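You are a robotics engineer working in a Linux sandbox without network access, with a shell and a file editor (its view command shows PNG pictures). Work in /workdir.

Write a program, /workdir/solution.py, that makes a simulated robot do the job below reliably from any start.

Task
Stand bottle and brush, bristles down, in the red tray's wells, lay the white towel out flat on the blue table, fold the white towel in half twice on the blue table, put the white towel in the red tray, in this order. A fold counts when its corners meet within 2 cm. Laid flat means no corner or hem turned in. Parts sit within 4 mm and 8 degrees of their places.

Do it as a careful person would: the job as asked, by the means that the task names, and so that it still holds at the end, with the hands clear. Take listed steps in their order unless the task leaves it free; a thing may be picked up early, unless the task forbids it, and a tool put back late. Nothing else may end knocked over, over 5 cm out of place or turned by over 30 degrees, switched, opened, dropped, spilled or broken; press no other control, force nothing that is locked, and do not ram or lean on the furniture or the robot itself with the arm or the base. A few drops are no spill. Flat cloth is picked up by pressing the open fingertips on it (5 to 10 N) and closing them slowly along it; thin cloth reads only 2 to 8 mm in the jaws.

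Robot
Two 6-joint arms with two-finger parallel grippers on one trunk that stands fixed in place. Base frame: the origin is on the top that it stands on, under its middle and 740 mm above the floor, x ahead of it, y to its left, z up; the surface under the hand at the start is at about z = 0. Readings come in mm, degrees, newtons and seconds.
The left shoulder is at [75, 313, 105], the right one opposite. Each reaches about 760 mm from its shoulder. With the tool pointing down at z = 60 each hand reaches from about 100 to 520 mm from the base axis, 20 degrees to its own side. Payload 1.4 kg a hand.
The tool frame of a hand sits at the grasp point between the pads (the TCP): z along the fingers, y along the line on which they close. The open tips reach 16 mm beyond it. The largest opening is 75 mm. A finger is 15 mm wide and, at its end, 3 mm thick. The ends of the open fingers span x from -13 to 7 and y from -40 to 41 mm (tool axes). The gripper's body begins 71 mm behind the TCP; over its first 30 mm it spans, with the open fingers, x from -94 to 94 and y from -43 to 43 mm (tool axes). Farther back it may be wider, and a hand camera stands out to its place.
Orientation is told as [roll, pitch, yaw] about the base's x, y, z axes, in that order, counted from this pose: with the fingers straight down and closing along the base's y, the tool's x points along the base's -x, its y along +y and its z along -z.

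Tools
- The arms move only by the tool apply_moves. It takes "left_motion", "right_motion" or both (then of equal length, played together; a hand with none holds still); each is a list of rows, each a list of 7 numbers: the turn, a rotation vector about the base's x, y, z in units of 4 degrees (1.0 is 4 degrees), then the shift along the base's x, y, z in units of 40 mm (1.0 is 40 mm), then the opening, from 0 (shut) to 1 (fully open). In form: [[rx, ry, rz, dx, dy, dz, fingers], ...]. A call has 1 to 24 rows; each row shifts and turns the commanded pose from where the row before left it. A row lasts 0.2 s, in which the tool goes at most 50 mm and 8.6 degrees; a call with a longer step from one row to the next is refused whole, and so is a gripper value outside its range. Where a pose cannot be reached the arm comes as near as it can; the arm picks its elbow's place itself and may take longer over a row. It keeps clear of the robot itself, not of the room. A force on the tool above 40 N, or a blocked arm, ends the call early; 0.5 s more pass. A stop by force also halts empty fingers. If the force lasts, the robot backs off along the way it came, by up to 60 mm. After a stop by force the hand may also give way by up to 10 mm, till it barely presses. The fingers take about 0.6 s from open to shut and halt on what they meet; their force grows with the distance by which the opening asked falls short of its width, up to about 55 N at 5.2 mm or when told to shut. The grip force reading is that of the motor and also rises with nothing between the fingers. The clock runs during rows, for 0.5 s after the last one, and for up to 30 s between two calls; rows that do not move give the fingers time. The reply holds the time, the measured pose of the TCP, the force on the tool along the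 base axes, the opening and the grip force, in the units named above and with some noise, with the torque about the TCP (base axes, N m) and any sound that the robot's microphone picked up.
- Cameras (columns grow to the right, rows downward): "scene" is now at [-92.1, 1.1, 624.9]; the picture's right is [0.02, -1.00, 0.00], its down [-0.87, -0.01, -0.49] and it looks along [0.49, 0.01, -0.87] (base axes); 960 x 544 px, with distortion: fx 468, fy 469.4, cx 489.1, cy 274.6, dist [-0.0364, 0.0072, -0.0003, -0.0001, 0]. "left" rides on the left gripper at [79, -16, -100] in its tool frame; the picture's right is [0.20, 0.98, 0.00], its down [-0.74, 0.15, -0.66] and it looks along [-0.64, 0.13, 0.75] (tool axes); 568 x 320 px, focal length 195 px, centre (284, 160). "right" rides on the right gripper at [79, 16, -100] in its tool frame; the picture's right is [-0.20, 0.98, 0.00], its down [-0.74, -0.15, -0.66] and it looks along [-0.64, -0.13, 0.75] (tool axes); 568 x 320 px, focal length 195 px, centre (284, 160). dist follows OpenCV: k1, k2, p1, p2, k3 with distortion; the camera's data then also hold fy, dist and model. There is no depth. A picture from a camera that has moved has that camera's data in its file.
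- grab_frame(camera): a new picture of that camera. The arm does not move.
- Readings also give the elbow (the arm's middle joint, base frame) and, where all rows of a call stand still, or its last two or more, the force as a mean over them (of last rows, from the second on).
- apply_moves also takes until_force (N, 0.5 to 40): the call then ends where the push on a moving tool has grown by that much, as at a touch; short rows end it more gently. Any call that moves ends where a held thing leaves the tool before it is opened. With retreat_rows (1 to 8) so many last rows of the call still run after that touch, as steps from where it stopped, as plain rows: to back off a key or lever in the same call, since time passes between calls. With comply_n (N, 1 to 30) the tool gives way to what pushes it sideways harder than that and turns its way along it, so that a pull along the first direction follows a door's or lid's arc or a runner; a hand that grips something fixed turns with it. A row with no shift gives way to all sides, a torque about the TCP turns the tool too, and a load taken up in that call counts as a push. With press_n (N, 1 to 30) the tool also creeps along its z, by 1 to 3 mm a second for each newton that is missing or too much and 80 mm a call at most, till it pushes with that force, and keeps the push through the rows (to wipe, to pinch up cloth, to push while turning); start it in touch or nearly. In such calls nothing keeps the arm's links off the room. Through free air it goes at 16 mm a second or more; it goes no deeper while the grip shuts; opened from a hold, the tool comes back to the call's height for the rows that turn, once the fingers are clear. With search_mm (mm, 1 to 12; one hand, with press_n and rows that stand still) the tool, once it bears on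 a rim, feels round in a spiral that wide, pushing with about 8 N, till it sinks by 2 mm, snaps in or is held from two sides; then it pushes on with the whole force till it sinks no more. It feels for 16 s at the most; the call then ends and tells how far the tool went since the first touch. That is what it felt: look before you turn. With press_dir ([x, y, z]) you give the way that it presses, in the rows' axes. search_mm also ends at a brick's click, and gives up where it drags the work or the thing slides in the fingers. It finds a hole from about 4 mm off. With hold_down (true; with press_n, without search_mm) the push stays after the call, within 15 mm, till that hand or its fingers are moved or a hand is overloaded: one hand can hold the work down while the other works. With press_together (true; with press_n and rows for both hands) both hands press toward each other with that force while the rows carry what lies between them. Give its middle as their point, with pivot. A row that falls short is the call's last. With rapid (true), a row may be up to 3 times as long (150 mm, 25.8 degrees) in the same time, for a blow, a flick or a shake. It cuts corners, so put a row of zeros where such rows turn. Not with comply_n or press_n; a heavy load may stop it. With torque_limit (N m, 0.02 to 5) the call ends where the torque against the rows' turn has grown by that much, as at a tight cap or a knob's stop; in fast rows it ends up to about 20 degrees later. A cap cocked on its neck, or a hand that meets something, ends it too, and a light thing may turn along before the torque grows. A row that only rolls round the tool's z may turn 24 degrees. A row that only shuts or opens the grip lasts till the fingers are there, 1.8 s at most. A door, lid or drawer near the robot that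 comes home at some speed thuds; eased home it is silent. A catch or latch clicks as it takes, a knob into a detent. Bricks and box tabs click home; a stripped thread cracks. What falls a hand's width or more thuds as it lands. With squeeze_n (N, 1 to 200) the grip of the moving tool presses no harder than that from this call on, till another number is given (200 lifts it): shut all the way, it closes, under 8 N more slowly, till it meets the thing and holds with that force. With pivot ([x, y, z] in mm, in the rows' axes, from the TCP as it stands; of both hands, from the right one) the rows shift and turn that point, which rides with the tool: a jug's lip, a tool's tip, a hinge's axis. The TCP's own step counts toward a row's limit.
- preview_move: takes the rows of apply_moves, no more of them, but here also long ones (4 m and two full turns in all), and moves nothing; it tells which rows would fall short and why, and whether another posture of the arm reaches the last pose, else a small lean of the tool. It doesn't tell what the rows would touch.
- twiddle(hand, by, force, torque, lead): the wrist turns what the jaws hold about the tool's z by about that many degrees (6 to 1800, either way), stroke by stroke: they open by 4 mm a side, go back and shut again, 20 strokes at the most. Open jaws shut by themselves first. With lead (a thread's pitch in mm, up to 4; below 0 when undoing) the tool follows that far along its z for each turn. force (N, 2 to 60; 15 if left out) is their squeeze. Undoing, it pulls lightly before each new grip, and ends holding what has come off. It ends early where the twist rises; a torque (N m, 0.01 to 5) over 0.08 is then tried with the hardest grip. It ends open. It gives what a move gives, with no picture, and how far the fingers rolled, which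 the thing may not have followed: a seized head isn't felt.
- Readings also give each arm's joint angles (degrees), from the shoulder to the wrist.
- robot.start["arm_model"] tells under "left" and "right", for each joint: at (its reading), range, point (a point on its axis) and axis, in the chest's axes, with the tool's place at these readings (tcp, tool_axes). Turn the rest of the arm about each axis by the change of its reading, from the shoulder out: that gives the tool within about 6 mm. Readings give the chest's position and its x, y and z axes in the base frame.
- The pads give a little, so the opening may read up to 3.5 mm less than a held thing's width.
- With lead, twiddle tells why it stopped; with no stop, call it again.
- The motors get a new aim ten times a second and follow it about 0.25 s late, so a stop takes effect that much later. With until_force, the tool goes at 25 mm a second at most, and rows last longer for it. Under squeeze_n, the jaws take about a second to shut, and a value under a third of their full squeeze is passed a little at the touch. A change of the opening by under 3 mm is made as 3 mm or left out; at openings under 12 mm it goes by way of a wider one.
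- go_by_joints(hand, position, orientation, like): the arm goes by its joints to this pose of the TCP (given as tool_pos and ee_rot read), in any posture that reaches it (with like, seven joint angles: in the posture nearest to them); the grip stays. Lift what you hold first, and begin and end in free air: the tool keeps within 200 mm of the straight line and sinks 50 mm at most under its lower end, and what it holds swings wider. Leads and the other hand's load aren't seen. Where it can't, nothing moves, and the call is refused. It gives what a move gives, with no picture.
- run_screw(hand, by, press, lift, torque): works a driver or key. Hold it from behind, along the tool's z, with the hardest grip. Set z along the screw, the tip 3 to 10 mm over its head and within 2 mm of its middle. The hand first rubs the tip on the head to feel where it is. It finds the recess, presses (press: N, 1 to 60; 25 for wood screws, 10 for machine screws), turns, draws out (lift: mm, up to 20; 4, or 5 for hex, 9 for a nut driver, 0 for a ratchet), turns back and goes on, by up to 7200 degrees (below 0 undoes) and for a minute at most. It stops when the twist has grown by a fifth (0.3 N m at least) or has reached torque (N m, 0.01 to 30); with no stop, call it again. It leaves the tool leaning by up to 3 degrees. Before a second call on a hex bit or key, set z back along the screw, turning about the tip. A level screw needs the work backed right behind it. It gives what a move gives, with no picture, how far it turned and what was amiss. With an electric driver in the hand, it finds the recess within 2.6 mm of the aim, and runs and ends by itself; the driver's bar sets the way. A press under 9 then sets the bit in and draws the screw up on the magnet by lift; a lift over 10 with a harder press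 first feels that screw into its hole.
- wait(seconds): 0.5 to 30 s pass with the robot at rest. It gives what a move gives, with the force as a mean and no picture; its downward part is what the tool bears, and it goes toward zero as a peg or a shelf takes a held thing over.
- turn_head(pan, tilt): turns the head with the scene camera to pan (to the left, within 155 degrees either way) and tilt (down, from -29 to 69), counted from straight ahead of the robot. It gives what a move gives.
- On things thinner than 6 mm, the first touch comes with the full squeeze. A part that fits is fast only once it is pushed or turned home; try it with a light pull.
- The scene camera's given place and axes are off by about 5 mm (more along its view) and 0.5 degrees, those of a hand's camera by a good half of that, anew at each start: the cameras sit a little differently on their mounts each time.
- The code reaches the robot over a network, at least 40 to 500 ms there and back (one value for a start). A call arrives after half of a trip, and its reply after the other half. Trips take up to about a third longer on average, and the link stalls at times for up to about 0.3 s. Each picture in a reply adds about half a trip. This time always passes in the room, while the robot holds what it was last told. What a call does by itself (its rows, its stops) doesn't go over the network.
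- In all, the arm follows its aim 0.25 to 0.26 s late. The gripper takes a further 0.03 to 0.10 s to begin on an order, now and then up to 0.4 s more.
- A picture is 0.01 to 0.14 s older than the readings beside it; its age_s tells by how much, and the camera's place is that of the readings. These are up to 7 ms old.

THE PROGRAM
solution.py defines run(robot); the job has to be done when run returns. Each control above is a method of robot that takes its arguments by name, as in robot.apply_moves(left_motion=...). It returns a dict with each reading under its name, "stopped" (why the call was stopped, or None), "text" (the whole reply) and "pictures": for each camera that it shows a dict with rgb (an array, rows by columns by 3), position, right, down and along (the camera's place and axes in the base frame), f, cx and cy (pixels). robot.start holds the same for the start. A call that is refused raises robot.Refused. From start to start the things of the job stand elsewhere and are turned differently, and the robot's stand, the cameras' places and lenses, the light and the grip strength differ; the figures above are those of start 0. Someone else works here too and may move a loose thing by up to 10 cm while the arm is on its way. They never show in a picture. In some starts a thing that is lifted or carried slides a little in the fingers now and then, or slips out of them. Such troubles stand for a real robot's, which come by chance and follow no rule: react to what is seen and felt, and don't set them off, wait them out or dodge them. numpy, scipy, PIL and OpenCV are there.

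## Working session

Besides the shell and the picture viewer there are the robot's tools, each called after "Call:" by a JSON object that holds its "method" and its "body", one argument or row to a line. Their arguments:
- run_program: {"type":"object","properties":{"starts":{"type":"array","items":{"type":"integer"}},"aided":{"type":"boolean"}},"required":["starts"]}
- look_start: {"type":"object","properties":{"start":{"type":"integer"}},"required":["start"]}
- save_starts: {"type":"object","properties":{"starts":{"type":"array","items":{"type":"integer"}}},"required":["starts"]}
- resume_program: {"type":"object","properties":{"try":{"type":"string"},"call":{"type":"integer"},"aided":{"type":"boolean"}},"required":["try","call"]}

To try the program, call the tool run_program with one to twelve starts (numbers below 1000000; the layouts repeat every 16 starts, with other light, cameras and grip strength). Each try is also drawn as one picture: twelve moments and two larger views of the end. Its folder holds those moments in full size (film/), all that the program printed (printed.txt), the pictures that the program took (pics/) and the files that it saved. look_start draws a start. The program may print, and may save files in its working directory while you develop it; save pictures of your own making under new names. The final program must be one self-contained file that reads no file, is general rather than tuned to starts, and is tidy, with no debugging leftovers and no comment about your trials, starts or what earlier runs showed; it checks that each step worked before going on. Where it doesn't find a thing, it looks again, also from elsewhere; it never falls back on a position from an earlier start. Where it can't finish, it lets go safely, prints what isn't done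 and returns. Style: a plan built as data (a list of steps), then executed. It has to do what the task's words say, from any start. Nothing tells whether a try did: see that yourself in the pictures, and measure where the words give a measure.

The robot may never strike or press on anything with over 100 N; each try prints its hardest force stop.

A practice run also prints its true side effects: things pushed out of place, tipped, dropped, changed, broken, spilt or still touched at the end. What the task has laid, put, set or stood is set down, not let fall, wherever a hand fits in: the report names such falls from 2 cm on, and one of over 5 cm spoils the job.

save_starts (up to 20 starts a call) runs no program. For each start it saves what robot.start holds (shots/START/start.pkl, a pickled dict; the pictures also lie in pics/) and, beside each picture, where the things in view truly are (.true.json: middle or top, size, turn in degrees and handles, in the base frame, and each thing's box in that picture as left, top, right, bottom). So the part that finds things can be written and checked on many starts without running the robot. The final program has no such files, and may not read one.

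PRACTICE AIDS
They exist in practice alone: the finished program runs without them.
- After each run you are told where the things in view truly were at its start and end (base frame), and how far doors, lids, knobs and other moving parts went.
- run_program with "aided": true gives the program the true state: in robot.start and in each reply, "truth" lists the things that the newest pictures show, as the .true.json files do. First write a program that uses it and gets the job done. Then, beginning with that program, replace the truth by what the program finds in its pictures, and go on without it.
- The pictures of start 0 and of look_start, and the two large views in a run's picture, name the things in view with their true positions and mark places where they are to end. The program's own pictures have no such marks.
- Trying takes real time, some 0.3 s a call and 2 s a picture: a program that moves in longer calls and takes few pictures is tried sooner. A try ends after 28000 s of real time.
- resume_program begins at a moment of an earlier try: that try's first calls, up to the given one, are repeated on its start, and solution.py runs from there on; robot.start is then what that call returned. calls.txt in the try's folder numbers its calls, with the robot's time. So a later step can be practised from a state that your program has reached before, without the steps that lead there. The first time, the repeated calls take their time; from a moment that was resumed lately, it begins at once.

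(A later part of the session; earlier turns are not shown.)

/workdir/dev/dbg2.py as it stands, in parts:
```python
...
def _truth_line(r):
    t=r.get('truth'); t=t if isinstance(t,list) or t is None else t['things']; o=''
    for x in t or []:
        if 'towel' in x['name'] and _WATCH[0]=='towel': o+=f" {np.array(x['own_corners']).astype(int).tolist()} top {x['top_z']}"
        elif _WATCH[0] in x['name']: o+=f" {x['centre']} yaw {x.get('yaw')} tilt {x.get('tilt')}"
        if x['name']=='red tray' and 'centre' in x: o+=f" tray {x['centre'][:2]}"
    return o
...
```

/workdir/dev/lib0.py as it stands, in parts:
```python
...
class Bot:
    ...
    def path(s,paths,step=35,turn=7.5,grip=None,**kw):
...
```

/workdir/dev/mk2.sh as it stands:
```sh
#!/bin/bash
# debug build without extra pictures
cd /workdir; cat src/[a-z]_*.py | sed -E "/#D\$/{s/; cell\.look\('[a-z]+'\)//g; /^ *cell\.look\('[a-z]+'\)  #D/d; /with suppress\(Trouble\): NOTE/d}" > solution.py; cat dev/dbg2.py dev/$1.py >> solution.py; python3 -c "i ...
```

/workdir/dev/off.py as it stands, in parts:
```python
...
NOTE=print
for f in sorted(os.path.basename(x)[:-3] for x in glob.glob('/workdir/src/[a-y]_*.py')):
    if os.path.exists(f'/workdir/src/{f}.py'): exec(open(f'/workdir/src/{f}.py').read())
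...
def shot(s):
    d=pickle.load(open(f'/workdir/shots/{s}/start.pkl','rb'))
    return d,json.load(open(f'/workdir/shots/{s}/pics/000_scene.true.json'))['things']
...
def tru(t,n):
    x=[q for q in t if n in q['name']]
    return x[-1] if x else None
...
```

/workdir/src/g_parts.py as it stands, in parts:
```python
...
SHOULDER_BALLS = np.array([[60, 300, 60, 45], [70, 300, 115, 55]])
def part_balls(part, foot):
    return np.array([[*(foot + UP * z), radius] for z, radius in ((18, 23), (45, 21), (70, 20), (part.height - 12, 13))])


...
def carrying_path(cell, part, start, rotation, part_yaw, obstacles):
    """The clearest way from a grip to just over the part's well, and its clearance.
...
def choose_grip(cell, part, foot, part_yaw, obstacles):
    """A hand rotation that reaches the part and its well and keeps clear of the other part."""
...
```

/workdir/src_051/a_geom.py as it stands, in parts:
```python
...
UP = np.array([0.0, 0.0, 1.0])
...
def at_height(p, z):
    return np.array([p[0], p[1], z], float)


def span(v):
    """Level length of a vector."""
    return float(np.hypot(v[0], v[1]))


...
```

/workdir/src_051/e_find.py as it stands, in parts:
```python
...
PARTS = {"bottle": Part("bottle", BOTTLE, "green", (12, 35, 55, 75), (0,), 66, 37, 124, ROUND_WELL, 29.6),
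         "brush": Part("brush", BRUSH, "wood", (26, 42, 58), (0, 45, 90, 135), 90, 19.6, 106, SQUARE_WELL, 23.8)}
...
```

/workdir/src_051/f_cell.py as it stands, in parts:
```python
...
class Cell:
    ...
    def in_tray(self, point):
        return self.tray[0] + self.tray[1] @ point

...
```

```bash
cd /workdir && cat > dev/grips.py <<'E'
exec(open('/workdir/dev/off.py').read())
from types import SimpleNamespace
for s in list(range(16)):
    d,t=shot(s); tr=tru(t,'red tray'); 
    cell=SimpleNamespace(tray=(at_height(tr['centre'],0),np.eye(3))); cell.in_tray=lambda p:cell.tray[0]+p
    P={n:tru(t,n) for n in PARTS}
    if not all(P.values()): print(s,'missing'); continue
    out=[]
    for n,part in PARTS.items():
        o=[q for q in PARTS.values() if q is not part][0]
        obs=np.vstack([SHOULDER_BALLS,part_balls(o,at_height(P[o.name]['centre'],0) if n=='bottle' else cell.in_tray(o.well))])
        foot=at_height(P[n]['centre'],0); yaw=P[n]['yaw']+90
        try:
            R=choose_grip(cell,part,foot,yaw,obs); path,gap=carrying_path(cell,part,foot+UP*part.grip_height,R,yaw,obs)
            out.append(f"{n} {foot[:2]} lean {np.degrees(np.arccos(-R[2,2])):.0f} gap {gap:.0f} z {path[1][0][2]:.0f} via {span(path[1][0]-path[0][0]):.0f}")
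        except Trouble as e: out.append(str(e))
    print(s,*out,sep=' | ')
E
python3 dev/grips.py; sed -i 's#/workdir/src/#/workdir/src_051/#g' dev/off.py; echo; python3 dev/grips.py;  sed -i 's#/workdir/src_051/#/workdir/src/#g' dev/off.py
```

```text
0 | bottle [471. 396.] lean 20 gap 25 z 151 via 0 | brush [511. 201.] lean 20 gap 35 z 175 via 0
1 | bottle [452. 267.] lean 20 gap 36 z 151 via 0 | brush [479. 104.] lean 20 gap 17 z 175 via 0
2 | bottle [456. 115.] lean 20 gap 36 z 151 via 0 | brush [476. 297.] lean 20 gap 21 z 175 via 0
3 | bottle [426.  75.] lean 20 gap 36 z 151 via 0 | brush [414. 279.] lean 20 gap 33 z 175 via 0
4 | bottle [413. 335.] lean 20 gap 25 z 151 via 0 | brush [459.   2.] lean 22 gap 30 z 175 via 0
5 | bottle [493. -15.] lean 28 gap 29 z 151 via 0 | brush [527. 221.] lean 20 gap 20 z 175 via 0
6 | bottle [431. 157.] lean 20 gap 25 z 151 via 0 | brush [498. 232.] lean 20 gap 42 z 175 via 0
7 | bottle [450.   3.] lean 20 gap 42 z 151 via 0 | brush [516. 230.] lean 20 gap 20 z 175 via 0
8 | bottle [464.  70.] lean 20 gap 37 z 151 via 0 | brush [482. 248.] lean 20 gap 18 z 175 via 0
9 | bottle [423. 122.] lean 20 gap 36 z 151 via 0 | brush [537. 190.] lean 22 gap 21 z 175 via 0
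10 | bottle [436. 232.] lean 20 gap 36 z 151 via 0 | brush [416. 381.] lean 20 gap 31 z 175 via 0
11 | bottle [423. 241.] lean 20 gap 26 z 151 via 0 | brush [512. 304.] lean 20 gap 34 z 175 via 0
12 | bottle [416. 241.] lean 20 gap 36 z 151 via 0 | brush [432. 111.] lean 20 gap 22 z 175 via 0
13 | bottle [494. 352.] lean 20 gap 25 z 151 via 0 | brush [427. 180.] lean 20 gap 22 z 175 via 0
14 | bottle [414. 442.] lean 20 gap 34 z 151 via 0 | brush [508. 315.] lean 20 gap 18 z 175 via 0
15 | bottle [537. 229.] lean 20 gap 20 z 151 via 80 | brush [499. 307.] lean 20 gap 18 z 175 via 0

0 | bottle [471. 396.] lean 20 gap 25 z 114 via 0 | brush [511. 201.] lean 20 gap 35 z 138 via 0
1 | bottle [452. 267.] lean 20 gap 36 z 114 via 0 | brush [479. 104.] lean 20 gap 19 z 138 via 0
2 | bottle [456. 115.] lean 20 gap 36 z 114 via 0 | brush [476. 297.] lean 20 gap 21 z 138 via 0
3 | bottle [426.  75.] lean 20 gap 36 z 114 via 0 | brush [414. 279.] lean 20 gap 33 z 138 via 0
4 | bottle [413. 335.] lean 20 gap 25 z 114 via 0 | brush [459.   2.] lean 22 gap 30 z 138 via 0
5 | bottle [493. -15.] lean 28 gap 29 z 114 via 0 | brush [527. 221.] lean 20 gap 20 z 138 via 0
6 | bottle [431. 157.] lean 20 gap 25 z 114 via 0 | brush [498. 232.] lean 20 gap 42 z 138 via 0
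7 | bottle [450.   3.] lean 20 gap 42 z 114 via 0 | brush [516. 230.] lean 20 gap 20 z 138 via 0
8 | bottle [464.  70.] lean 20 gap 37 z 114 via 0 | brush [482. 248.] lean 20 gap 18 z 138 via 0
9 | bottle [423. 122.] lean 20 gap 36 z 114 via 0 | brush [537. 190.] lean 22 gap 21 z 138 via 0
10 | bottle [436. 232.] lean 20 gap 36 z 114 via 0 | brush [416. 381.] lean 20 gap 31 z 138 via 0
11 | bottle [423. 241.] lean 20 gap 26 z 114 via 0 | brush [512. 304.] lean 20 gap 34 z 138 via 0
12 | bottle [416. 241.] lean 20 gap 36 z 114 via 0 | brush [432. 111.] lean 20 gap 22 z 138 via 0
13 | bottle [494. 352.] lean 20 gap 25 z 114 via 0 | brush [427. 180.] lean 20 gap 22 z 138 via 0
14 | bottle [414. 442.] lean 20 gap 34 z 114 via 0 | brush [508. 315.] lean 20 gap 18 z 138 via 0
15 | bottle [537. 229.] lean 20 gap 20 z 114 via 106 | brush [499. 307.] lean 20 gap 18 z 138 via 0
```

```bash
cd /workdir && cat dev/p11.py dev/p4.py; bash dev/mk2.sh p11
```

```text
PLAN[2:]=[]
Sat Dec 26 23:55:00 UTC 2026
```

Call:
{"method": "run_program", "body": {
  "starts": [203,205,207,210,111,113,121,126,5,8],
  "aided": true
}}

```text
start 203: the program ran to its end; ended at 124 s after 91 calls; force stops 0; side effects: none; picture: runs/052_start203/film.png
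truly, at the start (base frame, mm): green spotter bottle middle [423.0, 241.0, 62.0], turned -60.0 degrees; tamping brush middle [512.0, 304.0, 53.0], turned 76.0 degrees; white towel middle [294.0, -281.0, 9.0], its own corners [[349.0, -356.0, 9.0], [411.0, -68.0, 18.0], [125.0, -217.0, 3.0], [230.0, -487.0, 3.0]], 67% lying open; blue table top [265.0, -40.0, 0.0], turned -90.0 degrees; red tray top [265.0, 118.0, 4.0], turned 90.0 degrees; red tray middle [265.0, 150.0, 18.0], turned 90.0 degrees; red carpet disc middle [291.0, -620.0, 24.0], turned 90.0 degrees; blue carpet disc middle [237.0, -620.0, 24.0], turned 90.0 degrees; disc stand middle [210.0, -620.0, 9.0], turned 90.0 degrees; green carpet disc middle [183.0, -620.0, 24.0], turned 90.0 degrees; yellow carpet disc middle [129.0, -620.0, 24.0], turned 90.0 degrees; collecting vial middle [300.0, -715.0, 28.0], turned 90.0 degrees
truly, at the end (base frame, mm): green spotter bottle middle [221.0, 282.0, 66.0], turned -23.0 degrees; tamping brush middle [310.0, 281.0, 57.0], turned 89.0 degrees; white towel middle [294.0, -281.0, 9.0], its own corners [[349.0, -356.0, 9.0], [411.0, -68.0, 18.0], [125.0, -217.0, 3.0], [230.0, -487.0, 3.0]], 67% lying open; blue table top [265.0, -40.0, 0.0], turned -90.0 degrees; red tray top [265.0, 118.0, 4.0], turned 90.0 degrees; white extractor lid middle [65.0, -795.0, 21.0], turned 90.0 degrees; leaflet middle [-109.0, -920.0, 133.0], turned 90.0 degrees; clear press plate middle [75.0, 780.0, 20.0], turned 90.0 degrees; collecting vial middle [196.0, -715.0, 28.0], turned 90.0 degrees; plate board middle [165.0, 780.0, 9.0], turned 90.0 degrees; green carpet disc middle [183.0, -620.0, 24.0], turned 90.0 degrees; collecting vial middle [248.0, -715.0, 28.0], turned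 90.0 degrees; residue extractor middle [222.0, -910.0, 46.0], turned 90.0 degrees; clear press plate middle [255.0, 780.0, 20.0], turned 90.0 degrees; disc stand middle [210.0, -620.0, 9.0], turned 90.0 degrees; blue carpet disc middle [237.0, -620.0, 24.0], turned 90.0 degrees

start 205: the program ran to its end; ended at 99 s after 80 calls; force stops 0; side effects: none; picture: runs/052_start205/film.png
truly, at the start (base frame, mm): green spotter bottle middle [494.0, 352.0, 62.0], turned -1.0 degrees; tamping brush middle [427.0, 180.0, 53.0], turned 75.0 degrees; white towel middle [329.0, -194.0, 9.0], its own corners [[340.0, -286.0, 9.0], [536.0, -66.0, 18.0], [214.0, -54.0, 3.0], [171.0, -341.0, 3.0]], 67% lying open; blue table top [265.0, 10.0, 0.0], turned -90.0 degrees; red tray top [265.0, 168.0, 4.0], turned 90.0 degrees; red tray middle [265.0, 200.0, 18.0], turned 90.0 degrees; red carpet disc middle [291.0, -570.0, 24.0], turned 90.0 degrees; blue carpet disc middle [237.0, -570.0, 24.0], turned 90.0 degrees; disc stand middle [210.0, -570.0, 9.0], turned 90.0 degrees; clear press plate middle [255.0, 830.0, 20.0], turned 90.0 degrees; green carpet disc middle [183.0, -570.0, 24.0], turned 90.0 degrees; clear press plate middle [165.0, 830.0, 20.0], turned 90.0 degrees; plate board middle [165.0, 830.0, 9.0], turned 90.0 degrees; collecting vial middle [300.0, -665.0, 28.0], turned 90.0 degrees; yellow carpet disc middle [129.0, -570.0, 24.0], turned 90.0 degrees; clear press plate middle [75.0, 830.0, 20.0], turned 90.0 degrees
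truly, at the end (base frame, mm): green spotter bottle middle [220.0, 332.0, 66.0], turned 37.0 degrees; tamping brush middle [311.0, 331.0, 57.0], turned 90.0 degrees; white towel middle [329.0, -194.0, 9.0], its own corners [[340.0, -286.0, 9.0], [536.0, -66.0, 18.0], [214.0, -54.0, 3.0], [171.0, -341.0, 3.0]], 67% lying open; blue table top [265.0, 10.0, 0.0], turned -90.0 degrees; red tray top [265.0, 168.0, 4.0], turned 90.0 degrees; white extractor lid middle [65.0, -745.0, 21.0], turned 90.0 degrees; leaflet middle [-109.0, -870.0, 133.0], turned 90.0 degrees; clear press plate middle [75.0, 830.0, 20.0], turned 90.0 degrees; collecting vial middle [196.0, -665.0, 28.0], turned 90.0 degrees; residue extractor middle [222.0, -860.0, 46.0], turned 90.0 degrees; plate board middle [165.0, 830.0, 9.0], turned 90.0 degrees; collecting vial middle [248.0, -665.0, 28.0], turned 90.0 degrees; green carpet disc middle [183.0, -570.0, 24.0], turned 90.0 degrees; disc stand middle [210.0, -570.0, 9.0], turned 90.0 degrees; blue carpet disc middle [237.0, -570.0, 24.0], turned 90.0 degrees; collecting vial middle [300.0, -665.0, 28.0], turned 90.0 degrees

start 207: the program ran to its end; ended at 110 s after 79 calls; force stops 0; side effects: none; picture: runs/052_start207/film.png
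truly, at the start (base frame, mm): green spotter bottle middle [537.0, 229.0, 62.0], turned -44.0 degrees; tamping brush middle [499.0, 307.0, 53.0], turned 177.0 degrees; white towel middle [246.0, -147.0, 9.0], its own corners [[295.0, -226.0, 9.0], [380.0, 56.0, 18.0], [83.0, -69.0, 3.0], [165.0, -348.0, 3.0]], 67% lying open; blue table top [265.0, 110.0, 0.0], turned -90.0 degrees; red tray top [265.0, 268.0, 4.0], turned 90.0 degrees; red tray middle [265.0, 300.0, 18.0], turned 90.0 degrees; red carpet disc middle [291.0, -470.0, 24.0], turned 90.0 degrees; disc stand middle [210.0, -470.0, 9.0], turned 90.0 degrees; green carpet disc middle [183.0, -470.0, 24.0], turned 90.0 degrees; collecting vial middle [300.0, -565.0, 28.0], turned 90.0 degrees; collecting vial middle [248.0, -565.0, 28.0], turned 90.0 degrees; yellow carpet disc middle [129.0, -470.0, 24.0], turned 90.0 degrees; collecting vial middle [196.0, -565.0, 28.0], turned 90.0 degrees; collecting vial middle [144.0, -565.0, 28.0], turned 90.0 degrees
truly, at the end (base frame, mm): green spotter bottle middle [221.0, 431.0, 66.0], turned -50.0 degrees; tamping brush middle [310.0, 431.0, 57.0], turned 90.0 degrees; white towel middle [246.0, -147.0, 9.0], its own corners [[295.0, -226.0, 9.0], [380.0, 56.0, 18.0], [83.0, -69.0, 3.0], [165.0, -348.0, 3.0]], 67% lying open; blue table top [265.0, 110.0, 0.0], turned -90.0 degrees; red tray top [265.0, 268.0, 4.0], turned 90.0 degrees; leaflet middle [-109.0, -770.0, 133.0], turned 90.0 degrees; white extractor lid middle [65.0, -645.0, 21.0], turned 90.0 degrees; residue extractor middle [222.0, -760.0, 46.0], turned 90.0 degrees; collecting vial middle [144.0, -565.0, 28.0], turned 90.0 degrees; collecting vial middle [196.0, -565.0, 28.0], turned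 90.0 degrees; collecting vial middle [248.0, -565.0, 28.0], turned 90.0 degrees; yellow carpet disc middle [129.0, -470.0, 24.0], turned 90.0 degrees; green carpet disc middle [183.0, -470.0, 24.0], turned 90.0 degrees; collecting vial middle [300.0, -565.0, 28.0], turned 90.0 degrees; disc stand middle [210.0, -470.0, 9.0], turned 90.0 degrees; blue carpet disc middle [237.0, -470.0, 24.0], turned 90.0 degrees

start 210: the program ran to its end; ended at 99 s after 81 calls; force stops 0; side effects: none; picture: runs/052_start210/film.png
truly, at the start (base frame, mm): green spotter bottle middle [456.0, 115.0, 62.0], turned 118.0 degrees; tamping brush middle [476.0, 297.0, 53.0], turned 25.0 degrees; white towel middle [354.0, -200.0, 9.0], its own corners [[397.0, -282.0, 9.0], [503.0, -8.0, 18.0], [198.0, -110.0, 3.0], [258.0, -394.0, 3.0]], 67% lying open; blue table top [265.0, 10.0, 0.0], turned -90.0 degrees; red tray top [265.0, 168.0, 4.0], turned 90.0 degrees; red tray middle [265.0, 200.0, 18.0], turned 90.0 degrees; red carpet disc middle [291.0, -570.0, 24.0], turned 90.0 degrees; blue carpet disc middle [237.0, -570.0, 24.0], turned 90.0 degrees; disc stand middle [210.0, -570.0, 9.0], turned 90.0 degrees; green carpet disc middle [183.0, -570.0, 24.0], turned 90.0 degrees; collecting vial middle [300.0, -665.0, 28.0], turned 90.0 degrees; yellow carpet disc middle [129.0, -570.0, 24.0], turned 90.0 degrees; collecting vial middle [248.0, -665.0, 28.0], turned 90.0 degrees; collecting vial middle [196.0, -665.0, 28.0], turned 90.0 degrees
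truly, at the end (base frame, mm): green spotter bottle middle [221.0, 332.0, 66.0], turned 96.0 degrees; tamping brush middle [311.0, 331.0, 57.0], turned 90.0 degrees; white towel middle [354.0, -200.0, 9.0], its own corners [[397.0, -282.0, 9.0], [503.0, -8.0, 18.0], [198.0, -110.0, 3.0], [258.0, -394.0, 3.0]], 67% lying open; blue table top [265.0, 10.0, 0.0], turned -90.0 degrees; red tray top [265.0, 168.0, 4.0], turned 90.0 degrees; white extractor lid middle [65.0, -745.0, 21.0], turned 90.0 degrees; leaflet middle [-109.0, -870.0, 133.0], turned 90.0 degrees; collecting vial middle [196.0, -665.0, 28.0], turned 90.0 degrees; clear press plate middle [75.0, 830.0, 20.0], turned 90.0 degrees; residue extractor middle [222.0, -860.0, 46.0], turned 90.0 degrees; collecting vial middle [248.0, -665.0, 28.0], turned 90.0 degrees; clear press plate middle [165.0, 830.0, 20.0], turned 90.0 degrees; green carpet disc middle [183.0, -570.0, 24.0], turned 90.0 degrees; plate board middle [165.0, 830.0, 9.0], turned 90.0 degrees; disc stand middle [210.0, -570.0, 9.0], turned 90.0 degrees; blue carpet disc middle [237.0, -570.0, 24.0], turned 90.0 degrees

start 111: the program ran to its end; ended at 133 s after 93 calls; force stops 0; side effects: none; picture: runs/052_start111/film.png
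truly, at the start (base frame, mm): green spotter bottle middle [537.0, 229.0, 62.0], turned -44.0 degrees; tamping brush middle [499.0, 307.0, 53.0], turned 177.0 degrees; white towel middle [246.0, -147.0, 9.0], its own corners [[295.0, -226.0, 9.0], [380.0, 56.0, 18.0], [83.0, -69.0, 3.0], [165.0, -348.0, 3.0]], 67% lying open; blue table top [265.0, 110.0, 0.0], turned -90.0 degrees; red tray top [265.0, 268.0, 4.0], turned 90.0 degrees; red tray middle [265.0, 300.0, 18.0], turned 90.0 degrees; red carpet disc middle [291.0, -470.0, 24.0], turned 90.0 degrees; disc stand middle [210.0, -470.0, 9.0], turned 90.0 degrees; green carpet disc middle [183.0, -470.0, 24.0], turned 90.0 degrees; collecting vial middle [300.0, -565.0, 28.0], turned 90.0 degrees; collecting vial middle [248.0, -565.0, 28.0], turned 90.0 degrees; yellow carpet disc middle [129.0, -470.0, 24.0], turned 90.0 degrees; collecting vial middle [196.0, -565.0, 28.0], turned 90.0 degrees; collecting vial middle [144.0, -565.0, 28.0], turned 90.0 degrees
truly, at the end (base frame, mm): green spotter bottle middle [221.0, 431.0, 66.0], turned -52.0 degrees; tamping brush middle [311.0, 431.0, 57.0], turned 90.0 degrees; white towel middle [246.0, -147.0, 9.0], its own corners [[295.0, -226.0, 9.0], [380.0, 56.0, 18.0], [83.0, -69.0, 3.0], [165.0, -348.0, 3.0]], 67% lying open; blue table top [265.0, 110.0, 0.0], turned -90.0 degrees; red tray top [265.0, 268.0, 4.0], turned 90.0 degrees; leaflet middle [-109.0, -770.0, 133.0], turned 90.0 degrees; white extractor lid middle [65.0, -645.0, 21.0], turned 90.0 degrees; residue extractor middle [222.0, -760.0, 46.0], turned 90.0 degrees; collecting vial middle [144.0, -565.0, 28.0], turned 90.0 degrees; collecting vial middle [196.0, -565.0, 28.0], turned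 90.0 degrees; collecting vial middle [248.0, -565.0, 28.0], turned 90.0 degrees; yellow carpet disc middle [129.0, -470.0, 24.0], turned 90.0 degrees; green carpet disc middle [183.0, -470.0, 24.0], turned 90.0 degrees; collecting vial middle [300.0, -565.0, 28.0], turned 90.0 degrees; disc stand middle [210.0, -470.0, 9.0], turned 90.0 degrees; blue carpet disc middle [237.0, -470.0, 24.0], turned 90.0 degrees

start 113: the program ran to its end; ended at 121 s after 85 calls; force stops 0; side effects: none; picture: runs/052_start113/film.png
truly, at the start (base frame, mm): green spotter bottle middle [452.0, 267.0, 62.0], turned 42.0 degrees; tamping brush middle [479.0, 104.0, 53.0], turned 165.0 degrees; white towel middle [327.0, -183.0, 9.0], its own corners [[318.0, -276.0, 9.0], [557.0, -104.0, 18.0], [245.0, -23.0, 3.0], [141.0, -293.0, 3.0]], 67% lying open; blue table top [265.0, 10.0, 0.0], turned -90.0 degrees; red tray top [265.0, 168.0, 4.0], turned 90.0 degrees; red tray middle [265.0, 200.0, 18.0], turned 90.0 degrees; red carpet disc middle [291.0, -570.0, 24.0], turned 90.0 degrees; blue carpet disc middle [237.0, -570.0, 24.0], turned 90.0 degrees; disc stand middle [210.0, -570.0, 9.0], turned 90.0 degrees; green carpet disc middle [183.0, -570.0, 24.0], turned 90.0 degrees; clear press plate middle [255.0, 830.0, 20.0], turned 90.0 degrees; clear press plate middle [165.0, 830.0, 20.0], turned 90.0 degrees; plate board middle [165.0, 830.0, 9.0], turned 90.0 degrees; collecting vial middle [300.0, -665.0, 28.0], turned 90.0 degrees; yellow carpet disc middle [129.0, -570.0, 24.0], turned 90.0 degrees; collecting vial middle [248.0, -665.0, 28.0], turned 90.0 degrees
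truly, at the end (base frame, mm): green spotter bottle middle [220.0, 331.0, 66.0], turned 3.0 degrees; tamping brush middle [311.0, 332.0, 57.0], turned -90.0 degrees; white towel middle [327.0, -183.0, 9.0], its own corners [[318.0, -276.0, 9.0], [557.0, -104.0, 18.0], [245.0, -23.0, 3.0], [141.0, -293.0, 3.0]], 67% lying open; blue table top [265.0, 10.0, 0.0], turned -90.0 degrees; red tray top [265.0, 168.0, 4.0], turned 90.0 degrees; white extractor lid middle [65.0, -745.0, 21.0], turned 90.0 degrees; leaflet middle [-109.0, -870.0, 133.0], turned 90.0 degrees; collecting vial middle [196.0, -665.0, 28.0], turned 90.0 degrees; clear press plate middle [75.0, 830.0, 20.0], turned 90.0 degrees; residue extractor middle [222.0, -860.0, 46.0], turned 90.0 degrees; collecting vial middle [248.0, -665.0, 28.0], turned 90.0 degrees; clear press plate middle [165.0, 830.0, 20.0], turned 90.0 degrees; green carpet disc middle [183.0, -570.0, 24.0], turned 90.0 degrees; plate board middle [165.0, 830.0, 9.0], turned 90.0 degrees; disc stand middle [210.0, -570.0, 9.0], turned 90.0 degrees; blue carpet disc middle [237.0, -570.0, 24.0], turned 90.0 degrees

start 121: the program ran to its end; ended at 120 s after 99 calls; force stops 0; side effects: none; picture: runs/052_start121/film.png
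truly, at the start (base frame, mm): green spotter bottle middle [423.0, 122.0, 62.0], turned -107.0 degrees; tamping brush middle [537.0, 190.0, 53.0], turned 138.0 degrees; white towel middle [300.0, -242.0, 9.0], its own corners [[330.0, -330.0, 9.0], [477.0, -75.0, 18.0], [160.0, -129.0, 3.0], [175.0, -418.0, 3.0]], 66% lying open; blue table top [265.0, 10.0, 0.0], turned -90.0 degrees; red tray top [265.0, 168.0, 4.0], turned 90.0 degrees; red tray middle [265.0, 200.0, 18.0], turned 90.0 degrees; red carpet disc middle [291.0, -570.0, 24.0], turned 90.0 degrees; blue carpet disc middle [237.0, -570.0, 24.0], turned 90.0 degrees; disc stand middle [210.0, -570.0, 9.0], turned 90.0 degrees; green carpet disc middle [183.0, -570.0, 24.0], turned 90.0 degrees; collecting vial middle [300.0, -665.0, 28.0], turned 90.0 degrees; yellow carpet disc middle [129.0, -570.0, 24.0], turned 90.0 degrees; collecting vial middle [248.0, -665.0, 28.0], turned 90.0 degrees; collecting vial middle [196.0, -665.0, 28.0], turned 90.0 degrees
truly, at the end (base frame, mm): green spotter bottle middle [235.0, 315.0, 78.0], turned -123.0 degrees; tamping brush middle [537.0, 190.0, 53.0], turned 138.0 degrees; white towel middle [300.0, -242.0, 9.0], its own corners [[330.0, -330.0, 9.0], [477.0, -75.0, 18.0], [160.0, -129.0, 3.0], [175.0, -418.0, 3.0]], 66% lying open; blue table top [265.0, 10.0, 0.0], turned -90.0 degrees; red tray top [265.0, 168.0, 4.0], turned 90.0 degrees; white extractor lid middle [65.0, -745.0, 21.0], turned 90.0 degrees; collecting vial middle [144.0, -665.0, 28.0], turned 90.0 degrees; leaflet middle [-109.0, -870.0, 133.0], turned 90.0 degrees; collecting vial middle [196.0, -665.0, 28.0], turned 90.0 degrees; clear press plate middle [75.0, 830.0, 20.0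], turned 90.0 degrees; yellow carpet disc middle [129.0, -570.0, 24.0], turned 90.0 degrees; residue extractor middle [222.0, -860.0, 46.0], turned 90.0 degrees; collecting vial middle [248.0, -665.0, 28.0], turned 90.0 degrees; green carpet disc middle [183.0, -570.0, 24.0], turned 90.0 degrees; plate board middle [165.0, 830.0, 9.0], turned 90.0 degrees; disc stand middle [210.0, -570.0, 9.0], turned 90.0 degrees
stand the bottle in its well: the bottle is not in the fingers
stand the bottle in its well: the bottle is not to be seen
stand the bottle in its well: the bottle is not to be seen
stand the bottle in its well: the bottle is not to be seen
stand the bottle in its well: the bottle is not to be seen
stand the bottle in its well: the bottle is not to be seen
stand the bottle in its well: the bottle is not to be seen
stand the bottle in its well: the bottle is not to be seen
Not done: stand the bottle in its well; stand the brush in its well

start 126: the program ran to its end; ended at 127 s after 93 calls; force stops 0; side effects: none; picture: runs/052_start126/film.png
truly, at the start (base frame, mm): green spotter bottle middle [414.0, 442.0, 62.0], turned -119.0 degrees; tamping brush middle [508.0, 315.0, 53.0], turned 20.0 degrees; white towel middle [238.0, -129.0, 9.0], its own corners [[279.0, -212.0, 9.0], [391.0, 60.0, 18.0], [83.0, -36.0, 3.0], [138.0, -321.0, 3.0]], 67% lying open; blue table top [265.0, 60.0, 0.0], turned -90.0 degrees; red tray top [265.0, 218.0, 4.0], turned 90.0 degrees; red carpet disc middle [291.0, -520.0, 24.0], turned 90.0 degrees; red tray middle [265.0, 250.0, 18.0], turned 90.0 degrees; blue carpet disc middle [237.0, -520.0, 24.0], turned 90.0 degrees; disc stand middle [210.0, -520.0, 9.0], turned 90.0 degrees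; green carpet disc middle [183.0, -520.0, 24.0], turned 90.0 degrees; collecting vial middle [300.0, -615.0, 28.0], turned 90.0 degrees; yellow carpet disc middle [129.0, -520.0, 24.0], turned 90.0 degrees; collecting vial middle [248.0, -615.0, 28.0], turned 90.0 degrees; clear press plate middle [165.0, 880.0, 20.0], turned 90.0 degrees; clear press plate middle [255.0, 880.0, 20.0], turned 90.0 degrees; plate board middle [165.0, 880.0, 9.0], turned 90.0 degrees
truly, at the end (base frame, mm): green spotter bottle middle [352.0, 484.0, 19.0], turned -125.0 degrees; tamping brush middle [508.0, 315.0, 53.0], turned 20.0 degrees; white towel middle [238.0, -129.0, 9.0], its own corners [[279.0, -212.0, 9.0], [391.0, 60.0, 18.0], [83.0, -36.0, 3.0], [138.0, -321.0, 3.0]], 67% lying open; blue table top [265.0, 60.0, 0.0], turned -90.0 degrees; red tray top [265.0, 218.0, 4.0], turned 90.0 degrees; leaflet middle [-109.0, -820.0, 133.0], turned 90.0 degrees; white extractor lid middle [65.0, -695.0, 21.0], turned 90.0 degrees; residue extractor middle [222.0, -810.0, 46.0], turned 90.0 degrees; collecting vial middle [196.0, -615.0, 28.0], turned 90.0 degrees; collecting vial middle [248.0, -615.0, 28.0], turned 90.0 degrees; green carpet disc middle [183.0, -520.0, 24.0], turned 90.0 degrees; collecting vial middle [300.0, -615.0, 28.0], turned 90.0 degrees; disc stand middle [210.0, -520.0, 9.0], turned 90.0 degrees; blue carpet disc middle [237.0, -520.0, 24.0], turned 90.0 degrees; red carpet disc middle [291.0, -520.0, 24.0], turned 90.0 degrees
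stand the bottle in its well: the bottle is not in the fingers
stand the bottle in its well: the bottle is not to be seen
stand the bottle in its well: the bottle is not to be seen
stand the bottle in its well: the bottle is not to be seen
stand the bottle in its well: the bottle is not to be seen
stand the bottle in its well: the bottle is not to be seen
stand the bottle in its well: the bottle is not to be seen
stand the bottle in its well: the bottle is not to be seen
Not done: stand the bottle in its well; stand the brush in its well

start 5: the program ran to its end; ended at 180 s after 127 calls; force stops 0; side effects: none; picture: runs/052_start5/film.png
truly, at the start (base frame, mm): green spotter bottle middle [493.0, -15.0, 62.0], turned -85.0 degrees; tamping brush middle [527.0, 221.0, 53.0], turned -32.0 degrees; white towel middle [319.0, -284.0, 9.0], its own corners [[321.0, -377.0, 9.0], [538.0, -178.0, 18.0], [219.0, -135.0, 3.0], [147.0, -416.0, 3.0]], 67% lying open; blue table top [265.0, -40.0, 0.0], turned -90.0 degrees; red tray top [265.0, 118.0, 4.0], turned 90.0 degrees; red tray middle [265.0, 150.0, 18.0], turned 90.0 degrees; red carpet disc middle [291.0, -620.0, 24.0], turned 90.0 degrees; blue carpet disc middle [237.0, -620.0, 24.0], turned 90.0 degrees; disc stand middle [210.0, -620.0, 9.0], turned 90.0 degrees; green carpet disc middle [183.0, -620.0, 24.0], turned 90.0 degrees; yellow carpet disc middle [129.0, -620.0, 24.0], turned 90.0 degrees; collecting vial middle [300.0, -715.0, 28.0], turned 90.0 degrees
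truly, at the end (base frame, mm): green spotter bottle middle [220.0, 281.0, 66.0], turned -90.0 degrees; tamping brush middle [310.0, 281.0, 57.0], turned -92.0 degrees; white towel middle [319.0, -284.0, 9.0], its own corners [[321.0, -377.0, 9.0], [538.0, -178.0, 18.0], [219.0, -135.0, 3.0], [147.0, -416.0, 3.0]], 67% lying open; blue table top [265.0, -40.0, 0.0], turned -90.0 degrees; red tray top [265.0, 117.0, 4.0], turned 90.0 degrees; white extractor lid middle [65.0, -795.0, 21.0], turned 90.0 degrees; collecting vial middle [144.0, -715.0, 28.0], turned 90.0 degrees; clear press plate middle [75.0, 780.0, 20.0], turned 90.0 degrees; leaflet middle [-109.0, -920.0, 133.0], turned 90.0 degrees; collecting vial middle [196.0, -715.0, 28.0], turned 90.0 degrees; plate board middle [165.0, 780.0, 9.0], turned 90.0 degrees; green carpet disc middle [183.0, -620.0, 24.0], turned 90.0 degrees; collecting vial middle [248.0, -715.0, 28.0], turned 90.0 degrees; residue extractor middle [222.0, -910.0, 46.0], turned 90.0 degrees; disc stand middle [210.0, -620.0, 9.0], turned 90.0 degrees; blue carpet disc middle [237.0, -620.0, 24.0], turned 90.0 degrees
stand the bottle in its well: the bottle is not in the fingers

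start 8: the program ran to its end; ended at 97 s after 59 calls; force stops 0; side effects: none; picture: runs/052_start8/film.png
truly, at the start (base frame, mm): green spotter bottle middle [464.0, 70.0, 62.0], turned -161.0 degrees; tamping brush middle [482.0, 248.0, 53.0], turned 1.0 degrees; white towel middle [281.0, -312.0, 9.0], its own corners [[329.0, -391.0, 9.0], [418.0, -111.0, 18.0], [119.0, -232.0, 3.0], [197.0, -511.0, 3.0]], 66% lying open; blue table top [265.0, -90.0, 0.0], turned -90.0 degrees; red tray top [265.0, 68.0, 4.0], turned 90.0 degrees; red tray middle [265.0, 100.0, 18.0], turned 90.0 degrees; red carpet disc middle [291.0, -670.0, 24.0], turned 90.0 degrees; blue carpet disc middle [237.0, -670.0, 24.0], turned 90.0 degrees; disc stand middle [210.0, -670.0, 9.0], turned 90.0 degrees; green carpet disc middle [183.0, -670.0, 24.0], turned 90.0 degrees
truly, at the end (base frame, mm): green spotter bottle middle [221.0, 231.0, 66.0], turned -119.0 degrees; tamping brush middle [311.0, 231.0, 57.0], turned -89.0 degrees; white towel middle [281.0, -312.0, 9.0], its own corners [[329.0, -391.0, 9.0], [418.0, -111.0, 18.0], [119.0, -232.0, 3.0], [197.0, -511.0, 3.0]], 66% lying open; blue table top [265.0, -90.0, 0.0], turned -90.0 degrees; red tray top [265.0, 67.0, 4.0], turned 90.0 degrees; collecting vial middle [144.0, -765.0, 28.0], turned 90.0 degrees; clear press plate middle [75.0, 730.0, 20.0], turned 90.0 degrees; white extractor lid middle [65.0, -845.0, 21.0], turned 90.0 degrees; collecting vial middle [196.0, -765.0, 28.0], turned 90.0 degrees; plate board middle [165.0, 730.0, 9.0], turned 90.0 degrees; disc stand middle [210.0, -670.0, 9.0], turned 90.0 degrees; collecting vial middle [248.0, -765.0, 28.0], turned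 90.0 degrees; blue carpet disc middle [237.0, -670.0, 24.0], turned 90.0 degrees; leaflet middle [-109.0, -970.0, 133.0], turned 90.0 degrees; clear press plate middle [255.0, 730.0, 20.0], turned 90.0 degrees; collecting vial middle [300.0, -765.0, 28.0], turned 90.0 degrees
```

```bash
cd /workdir && for s in 203 205 207 210 111 113 121 126 5 8; do echo "== $s"; awk '/squeeze_n/ && !f {f=1} f && n<9 {print; n++}' runs/052_start$s/trace.txt | cut -c1-170 | sed 's/{.*}//'; done
```

```text
== 203
  22.4 L [422.1, 239.6, 68.4] [1.4, -20.2, -9.2] o36.5 rows 4   [423.0, 242.0, 62.0] yaw -59.0 tilt 0 tray [265.0, 150.0]
  23.6 L [422.1, 239.6, 68.4] [1.4, -20.2, -9.2] o36.5 rows 3   [423.0, 242.0, 62.0] yaw -59.0 tilt 0 tray [265.0, 150.0]
  25.5 L [420.2, 240.2, 147.4] [1.4, -19.4, -9.3] o36.5 rows 3   [421.0, 242.0, 141.0] yaw -59.0 tilt 1 tray [265.0, 150.0]
  26.3 L [422.1, 239.2, 154.3] [1.6, -20.1, -9.1] o36.5 rows 1   [423.0, 241.0, 148.0] yaw -59.0 tilt 0 tray [265.0, 150.0]
  27.9 L [325.6, 258.2, 158.4] [1.4, -20.8, 8.8] o36.5 rows 4   [326.0, 260.0, 152.0] yaw -41.0 tilt 1 tray [265.0, 150.0]
  29.2 L [225.1, 277.4, 156.6] [1.4, -20.4, 26.9] o36.5 rows 4   [225.0, 280.0, 150.0] yaw -23.0 tilt 1 tray [265.0, 150.0]
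  30.2 L [220.8, 279.0, 108.8] [1.5, -20.2, 27.1] o36.5 rows 2   [221.0, 280.0, 102.0] yaw -23.0 tilt 1 tray [265.0, 150.0]
  31.6 L [220.5, 278.6, 100.1] [1.6, -20.1, 27.0] o36.5 rows 1   [221.0, 281.0, 94.0] yaw -23.0 tilt 1 tray [265.0, 150.0]
  32.4 L [220.5, 277.6, 100.1] [1.4, -20.2, 27.2] o36.5 rows 1   [221.0, 280.0, 94.0] yaw -23.0 tilt 1 tray [265.0, 150.0]
== 205
  22.9 L [492.2, 353.2, 66.6] [4.8, -19.6, 6.2] o36.7 rows 4   [492.0, 354.0, 62.0] yaw -1.0 tilt 0 tray [265.0, 200.0]
  24.0 L [492.2, 353.2, 66.6] [4.8, -19.6, 6.2] o36.7 rows 3   [492.0, 354.0, 62.0] yaw -1.0 tilt 0 tray [265.0, 200.0]
  25.8 L [491.4, 353.6, 156.5] [4.8, -20.6, 6.3] o36.7 rows 3   [491.0, 354.0, 152.0] yaw -1.0 tilt 1 tray [265.0, 200.0]
  26.5 L [493.2, 353.5, 149.2] [4.8, -19.2, 6.2] o36.7 rows 1   [493.0, 354.0, 145.0] yaw -1.0 tilt 0 tray [265.0, 200.0]
  28.3 L [355.2, 340.0, 152.0] [5.1, -18.9, 25.2] o36.7 rows 5   [356.0, 339.0, 148.0] yaw 18.0 tilt 2 tray [265.0, 200.0]
  29.9 L [210.0, 328.8, 154.6] [4.4, -20.4, 44.9] o36.7 rows 5   [213.0, 327.0, 149.0] yaw 37.0 tilt 1 tray [265.0, 200.0]
  30.9 L [207.3, 329.3, 108.6] [5.3, -19.3, 44.6] o36.7 rows 2   [210.0, 326.0, 103.0] yaw 37.0 tilt 2 tray [265.0, 200.0]
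  32.3 L [219.2, 333.4, 100.2] [4.9, -19.9, 44.9] o36.7 rows 1   [222.0, 331.0, 95.0] yaw 37.0 tilt 2 tray [265.0, 200.0]
  33.6 L [218.0, 333.3, 98.6] [5.1, -19.7, 44.9] o36.7 rows 1   [221.0, 330.0, 93.0] yaw 37.0 tilt 2 tray [265.0, 200.0]
== 207
  25.6 L [539.6, 226.7, 69.1] [1.1, -21.0, -7.4] o36.7 rows 4   [537.0, 229.0, 62.0] yaw -44.0 tilt 0 tray [265.0, 300.0]
  26.8 L [539.6, 226.7, 69.1] [1.1, -21.0, -7.4] o36.7 rows 3   [537.0, 229.0, 62.0] yaw -44.0 tilt 0 tray [265.0, 300.0]
  28.8 L [538.0, 226.7, 132.9] [1.1, -21.8, -7.5] o36.7 rows 3   [536.0, 229.0, 125.0] yaw -44.0 tilt 1 tray [265.0, 300.0]
  29.7 L [538.6, 226.4, 157.1] [1.1, -25.2, -7.5] o36.7 rows 1   [537.0, 229.0, 149.0] yaw -44.0 tilt 4 tray [265.0, 300.0]
  31.8 L [379.4, 332.5, 166.3] [1.3, -23.1, -9.5] o36.7 rows 7   [377.0, 332.0, 159.0] yaw -46.0 tilt 3 tray [265.0, 300.0]
  33.9 L [211.4, 441.7, 155.4] [0.9, -20.6, -12.5] o36.7 rows 7   [210.0, 443.0, 147.0] yaw -49.0 tilt 1 tray [265.0, 300.0]
  35.0 L [207.9, 438.6, 109.1] [0.3, -20.5, -12.6] o36.7 rows 2   [207.0, 439.0, 101.0] yaw -49.0 tilt 1 tray [265.0, 300.0]
  36.7 L [219.5, 431.9, 102.4] [0.3, -21.2, -12.8] o36.7 rows 1   [218.0, 433.0, 94.0] yaw -49.0 tilt 2 tray [265.0, 300.0]
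  38.4 L [219.7, 431.2, 101.8] [0.2, -21.2, -12.8] o36.7 rows 1   [219.0, 432.0, 94.0] yaw -50.0 tilt 2 tray [265.0, 300.0]
== 210
  21.7 L [457.8, 120.3, 62.7] [-1.2, -20.1, -26.2] o36.7 rows 4   [456.0, 115.0, 62.0] yaw 118.0 tilt 0 tray [265.0, 200.0]
  22.9 L [457.8, 120.3, 62.7] [-1.2, -20.1, -26.2] o36.7 rows 3   [456.0, 115.0, 62.0] yaw 118.0 tilt 0 tray [265.0, 200.0]
  24.6 L [456.1, 121.4, 144.5] [-1.2, -19.5, -26.3] o36.7 rows 3   [454.0, 116.0, 144.0] yaw 118.0 tilt 1 tray [265.0, 200.0]
  25.4 L [457.6, 120.4, 146.3] [-1.3, -19.7, -26.3] o36.7 rows 1   [456.0, 115.0, 145.0] yaw 118.0 tilt 0 tray [265.0, 200.0]
  27.1 L [342.8, 217.7, 148.4] [-1.1, -20.3, -36.7] o36.7 rows 6   [342.0, 215.0, 148.0] yaw 107.0 tilt 1 tray [265.0, 200.0]
  28.9 L [217.8, 321.2, 150.1] [-1.5, -20.1, -47.9] o36.7 rows 6   [217.0, 326.0, 147.0] yaw 96.0 tilt 3 tray [265.0, 200.0]
  29.9 L [214.5, 319.0, 109.2] [-1.8, -20.1, -47.9] o36.7 rows 2   [214.0, 324.0, 106.0] yaw 96.0 tilt 3 tray [265.0, 200.0]
  31.4 L [219.2, 322.5, 98.1] [-1.6, -20.2, -47.8] o36.7 rows 1   [219.0, 326.0, 95.0] yaw 96.0 tilt 3 tray [265.0, 200.0]
  32.2 L [219.8, 322.7, 97.1] [-1.9, -20.0, -47.7] o36.7 rows 1   [220.0, 326.0, 94.0] yaw 96.0 tilt 3 tray [265.0, 200.0]
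== 111
  32.9 L [538.2, 226.4, 66.9] [1.6, -20.7, -10.3] o36.5 rows 4   [537.0, 229.0, 62.0] yaw -44.0 tilt 0 tray [265.0, 300.0]
  34.5 L [538.2, 226.3, 66.9] [1.6, -20.7, -10.3] o36.5 rows 3   [537.0, 229.0, 62.0] yaw -44.0 tilt 0 tray [265.0, 300.0]
  36.8 L [538.3, 226.5, 136.6] [1.7, -21.6, -10.3] o36.5 rows 3   [537.0, 229.0, 131.0] yaw -44.0 tilt 1 tray [265.0, 300.0]
  38.1 L [457.7, 241.3, 155.3] [1.7, -20.6, -10.1] o36.5 rows 3   [456.0, 241.0, 150.0] yaw -44.0 tilt 0 tray [265.0, 300.0]
  39.9 L [343.2, 331.3, 155.8] [1.9, -21.8, -14.2] o36.5 rows 5   [342.0, 331.0, 151.0] yaw -48.0 tilt 2 tray [265.0, 300.0]
  41.9 L [222.6, 425.5, 152.3] [1.7, -20.7, -18.4] o36.5 rows 6   [223.0, 426.0, 147.0] yaw -52.0 tilt 2 tray [265.0, 300.0]
  43.1 L [220.2, 421.2, 109.6] [1.2, -20.5, -18.5] o36.5 rows 2   [220.0, 422.0, 104.0] yaw -52.0 tilt 1 tray [265.0, 300.0]
  45.0 L [218.3, 430.7, 101.9] [1.5, -20.8, -18.4] o36.5 rows 1   [219.0, 431.0, 96.0] yaw -52.0 tilt 2 tray [265.0, 300.0]
  45.9 L [218.6, 430.0, 99.1] [1.4, -20.7, -18.4] o36.5 rows 1   [219.0, 430.0, 94.0] yaw -52.0 tilt 2 tray [265.0, 300.0]
== 113
  26.9 L [453.7, 265.7, 68.8] [-5.8, -19.7, 0.0] o36.6 rows 4   [452.0, 266.0, 62.0] yaw 42.0 tilt 0 tray [265.0, 200.0]
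  28.3 L [453.8, 265.7, 68.9] [-5.8, -19.7, 0.0] o36.6 rows 3   [452.0, 266.0, 62.0] yaw 42.0 tilt 0 tray [265.0, 200.0]
  30.5 L [452.7, 266.1, 151.2] [-5.7, -19.2, 0.1] o36.6 rows 3   [451.0, 266.0, 144.0] yaw 42.0 tilt 0 tray [265.0, 200.0]
  31.4 L [453.2, 266.3, 154.1] [-6.0, -19.5, 0.2] o36.6 rows 1   [452.0, 266.0, 147.0] yaw 42.0 tilt 0 tray [265.0, 200.0]
  33.2 L [344.8, 304.9, 157.6] [-6.0, -20.2, -19.0] o36.6 rows 5   [344.0, 307.0, 151.0] yaw 23.0 tilt 1 tray [265.0, 200.0]
  35.0 L [220.4, 344.1, 158.3] [-3.9, -21.2, -38.2] o36.6 rows 5   [218.0, 348.0, 152.0] yaw 4.0 tilt 1 tray [265.0, 200.0]
  36.2 L [218.7, 343.2, 108.7] [-5.5, -20.1, -38.1] o36.6 rows 2   [217.0, 347.0, 103.0] yaw 3.0 tilt 3 tray [265.0, 200.0]
  38.2 L [225.3, 328.0, 101.0] [-5.9, -20.1, -38.2] o36.6 rows 1   [224.0, 332.0, 95.0] yaw 3.0 tilt 3 tray [265.0, 200.0]
  40.3 L [225.1, 327.1, 100.8] [-6.0, -20.1, -38.3] o36.6 rows 1   [224.0, 332.0, 95.0] yaw 3.0 tilt 3 tray [265.0, 200.0]
== 121
  23.2 L [425.7, 132.0, 61.4] [1.9, -20.0, -26.7] o36.5 rows 4   [424.0, 123.0, 62.0] yaw -107.0 tilt 0 tray [265.0, 200.0]
  24.5 L [425.7, 131.9, 61.4] [1.9, -20.0, -26.7] o36.5 rows 3   [424.0, 123.0, 62.0] yaw -107.0 tilt 0 tray [265.0, 200.0]
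  26.4 L [423.6, 133.8, 131.9] [1.9, -18.0, -26.6] o36.5 rows 3   [421.0, 124.0, 132.0] yaw -107.0 tilt 2 tray [265.0, 200.0]
  27.3 L [426.3, 131.8, 147.4] [1.8, -20.0, -26.8] o36.5 rows 1   [424.0, 123.0, 148.0] yaw -107.0 tilt 0 tray [265.0, 200.0]
  29.0 L [329.1, 227.4, 157.7] [2.4, -21.4, -35.8] o36.5 rows 5   [328.0, 220.0, 161.0] yaw -116.0 tilt 2 tray [265.0, 200.0]
  30.7 L [220.0, 330.3, 149.2] [1.8, -20.1, -45.5] o36.5 rows 5   [220.0, 332.0, 151.0] yaw -126.0 tilt 4 tray [265.0, 200.0]
  31.7 L [217.8, 328.7, 109.4] [1.9, -20.1, -46.2] o36.9 rows 2   [235.0, 315.0, 78.0] yaw -123.0 tilt 24 tray [265.0, 200.0]
  33.2 L [217.7, 326.7, 109.0] [1.6, -19.6, -46.3] o0.0 rows 2   [235.0, 315.0, 78.0] yaw -123.0 tilt 24 tray [265.0, 200.0]
  34.1 L [223.0, 327.9, 125.2] [1.6, -19.7, -46.3] o0.0 rows 1   [235.0, 315.0, 78.0] yaw -123.0 tilt 24 tray [265.0, 200.0]
== 126
  30.9 L [417.7, 447.3, 67.5] [-4.4, -20.2, 25.4] o36.5 rows 4   [414.0, 442.0, 62.0] yaw -119.0 tilt 0 tray [265.0, 250.0]
  32.3 L [417.7, 447.4, 67.5] [-4.4, -20.2, 25.4] o36.5 rows 3   [414.0, 442.0, 62.0] yaw -119.0 tilt 0 tray [265.0, 250.0]
  35.6 L [420.0, 446.9, 151.0] [-4.6, -20.1, 25.4] o0.0 rows 3   [352.0, 484.0, 19.0] yaw -125.0 tilt 90 tray [265.0, 250.0]
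  36.8 L [420.0, 446.9, 150.9] [-4.6, -20.0, 25.4] o0.0 rows 2   [352.0, 484.0, 19.0] yaw -125.0 tilt 90 tray [265.0, 250.0]
  38.2 L [420.0, 446.7, 150.9] [-4.6, -20.0, 25.3] o49.9 rows 2   [352.0, 484.0, 19.0] yaw -125.0 tilt 90 tray [265.0, 250.0]
  40.1 L [419.7, 445.8, 222.2] [-4.7, -21.2, 25.4] o49.9 rows 4   [352.0, 484.0, 19.0] yaw -125.0 tilt 90 tray [265.0, 250.0]
  44.4 L [49.3, 653.0, 189.1] [-0.5, -12.6, 92.0] o49.9 rows 17   [352.0, 484.0, 19.0] yaw -125.0 tilt 90
== 5
  24.2 L [494.3, -12.7, 70.6] [-4.8, -30.4, -33.2] o36.3 rows 4   [493.0, -15.0, 62.0] yaw -85.0 tilt 0 tray [265.0, 150.0]
  25.5 L [494.2, -12.7, 70.6] [-4.8, -30.3, -33.2] o36.3 rows 3   [493.0, -15.0, 62.0] yaw -85.0 tilt 0 tray [265.0, 150.0]
  28.0 L [494.6, -12.9, 150.8] [-5.1, -34.7, -33.0] o0.0 rows 3   [496.0, -19.0, 62.0] yaw -66.0 tilt 0 tray [265.0, 150.0]
  29.1 L [494.6, -12.9, 150.5] [-5.1, -34.7, -33.1] o0.0 rows 2   [496.0, -19.0, 62.0] yaw -66.0 tilt 0 tray [265.0, 150.0]
  30.5 L [494.6, -12.9, 150.7] [-5.1, -34.7, -33.0] o49.9 rows 2   [496.0, -19.0, 62.0] yaw -66.0 tilt 0 tray [265.0, 150.0]
  31.9 L [496.5, -13.7, 210.5] [-5.6, -42.3, -32.7] o49.9 rows 4   [496.0, -19.0, 62.0] yaw -66.0 tilt 0 tray [265.0, 150.0]
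  38.6 L [48.7, 657.1, 198.9] [-0.4, -14.4, 92.0] o49.9 rows 27   [496.0, -19.0, 62.0] yaw -66.0 tilt 0
  46.5 L [465.3, 0.0, 134.5] [0.0, -29.8, -35.5] o74.9 rows 26   [496.0, -19.0, 62.0] yaw -66.0 tilt 0 tray [265.0, 150.0]
  48.3 L [492.4, -20.2, 73.8] [-3.2, -30.4, -34.3] o74.9 rows 4   [496.0, -19.0, 62.0] yaw -66.0 tilt 0 tray [265.0, 150.0]
== 8
  22.5 L [464.4, 68.1, 65.5] [-0.1, -20.4, -29.6] o36.5 rows 4   [464.0, 70.0, 62.0] yaw -161.0 tilt 0 tray [265.0, 100.0]
  23.9 L [464.4, 68.1, 65.5] [-0.1, -20.4, -29.6] o36.5 rows 3   [464.0, 70.0, 62.0] yaw -161.0 tilt 0 tray [265.0, 100.0]
  26.0 L [463.8, 69.3, 146.0] [-0.1, -19.6, -29.6] o36.5 rows 3   [463.0, 70.0, 143.0] yaw -161.0 tilt 1 tray [265.0, 100.0]
  27.0 L [464.1, 68.5, 148.8] [-0.1, -19.9, -29.6] o36.5 rows 1   [464.0, 70.0, 145.0] yaw -161.0 tilt 1 tray [265.0, 100.0]
  28.8 L [345.2, 144.6, 147.9] [0.2, -19.9, -9.7] o36.5 rows 5   [344.0, 145.0, 144.0] yaw -141.0 tilt 0 tray [265.0, 100.0]
  30.5 L [231.0, 227.6, 155.3] [0.0, -21.1, 11.7] o36.5 rows 5   [230.0, 227.0, 152.0] yaw -120.0 tilt 2 tray [265.0, 100.0]
  31.7 L [223.9, 230.4, 108.9] [0.4, -20.4, 12.2] o36.5 rows 2   [224.0, 231.0, 106.0] yaw -120.0 tilt 1 tray [265.0, 100.0]
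  33.5 L [218.4, 232.0, 97.4] [0.5, -20.1, 12.2] o36.5 rows 1   [219.0, 233.0, 94.0] yaw -119.0 tilt 1 tray [265.0, 100.0]
  34.5 L [219.0, 229.0, 97.4] [0.0, -20.4, 12.4] o36.5 rows 1   [219.0, 230.0, 94.0] yaw -119.0 tilt 1 tray [265.0, 100.0]
```

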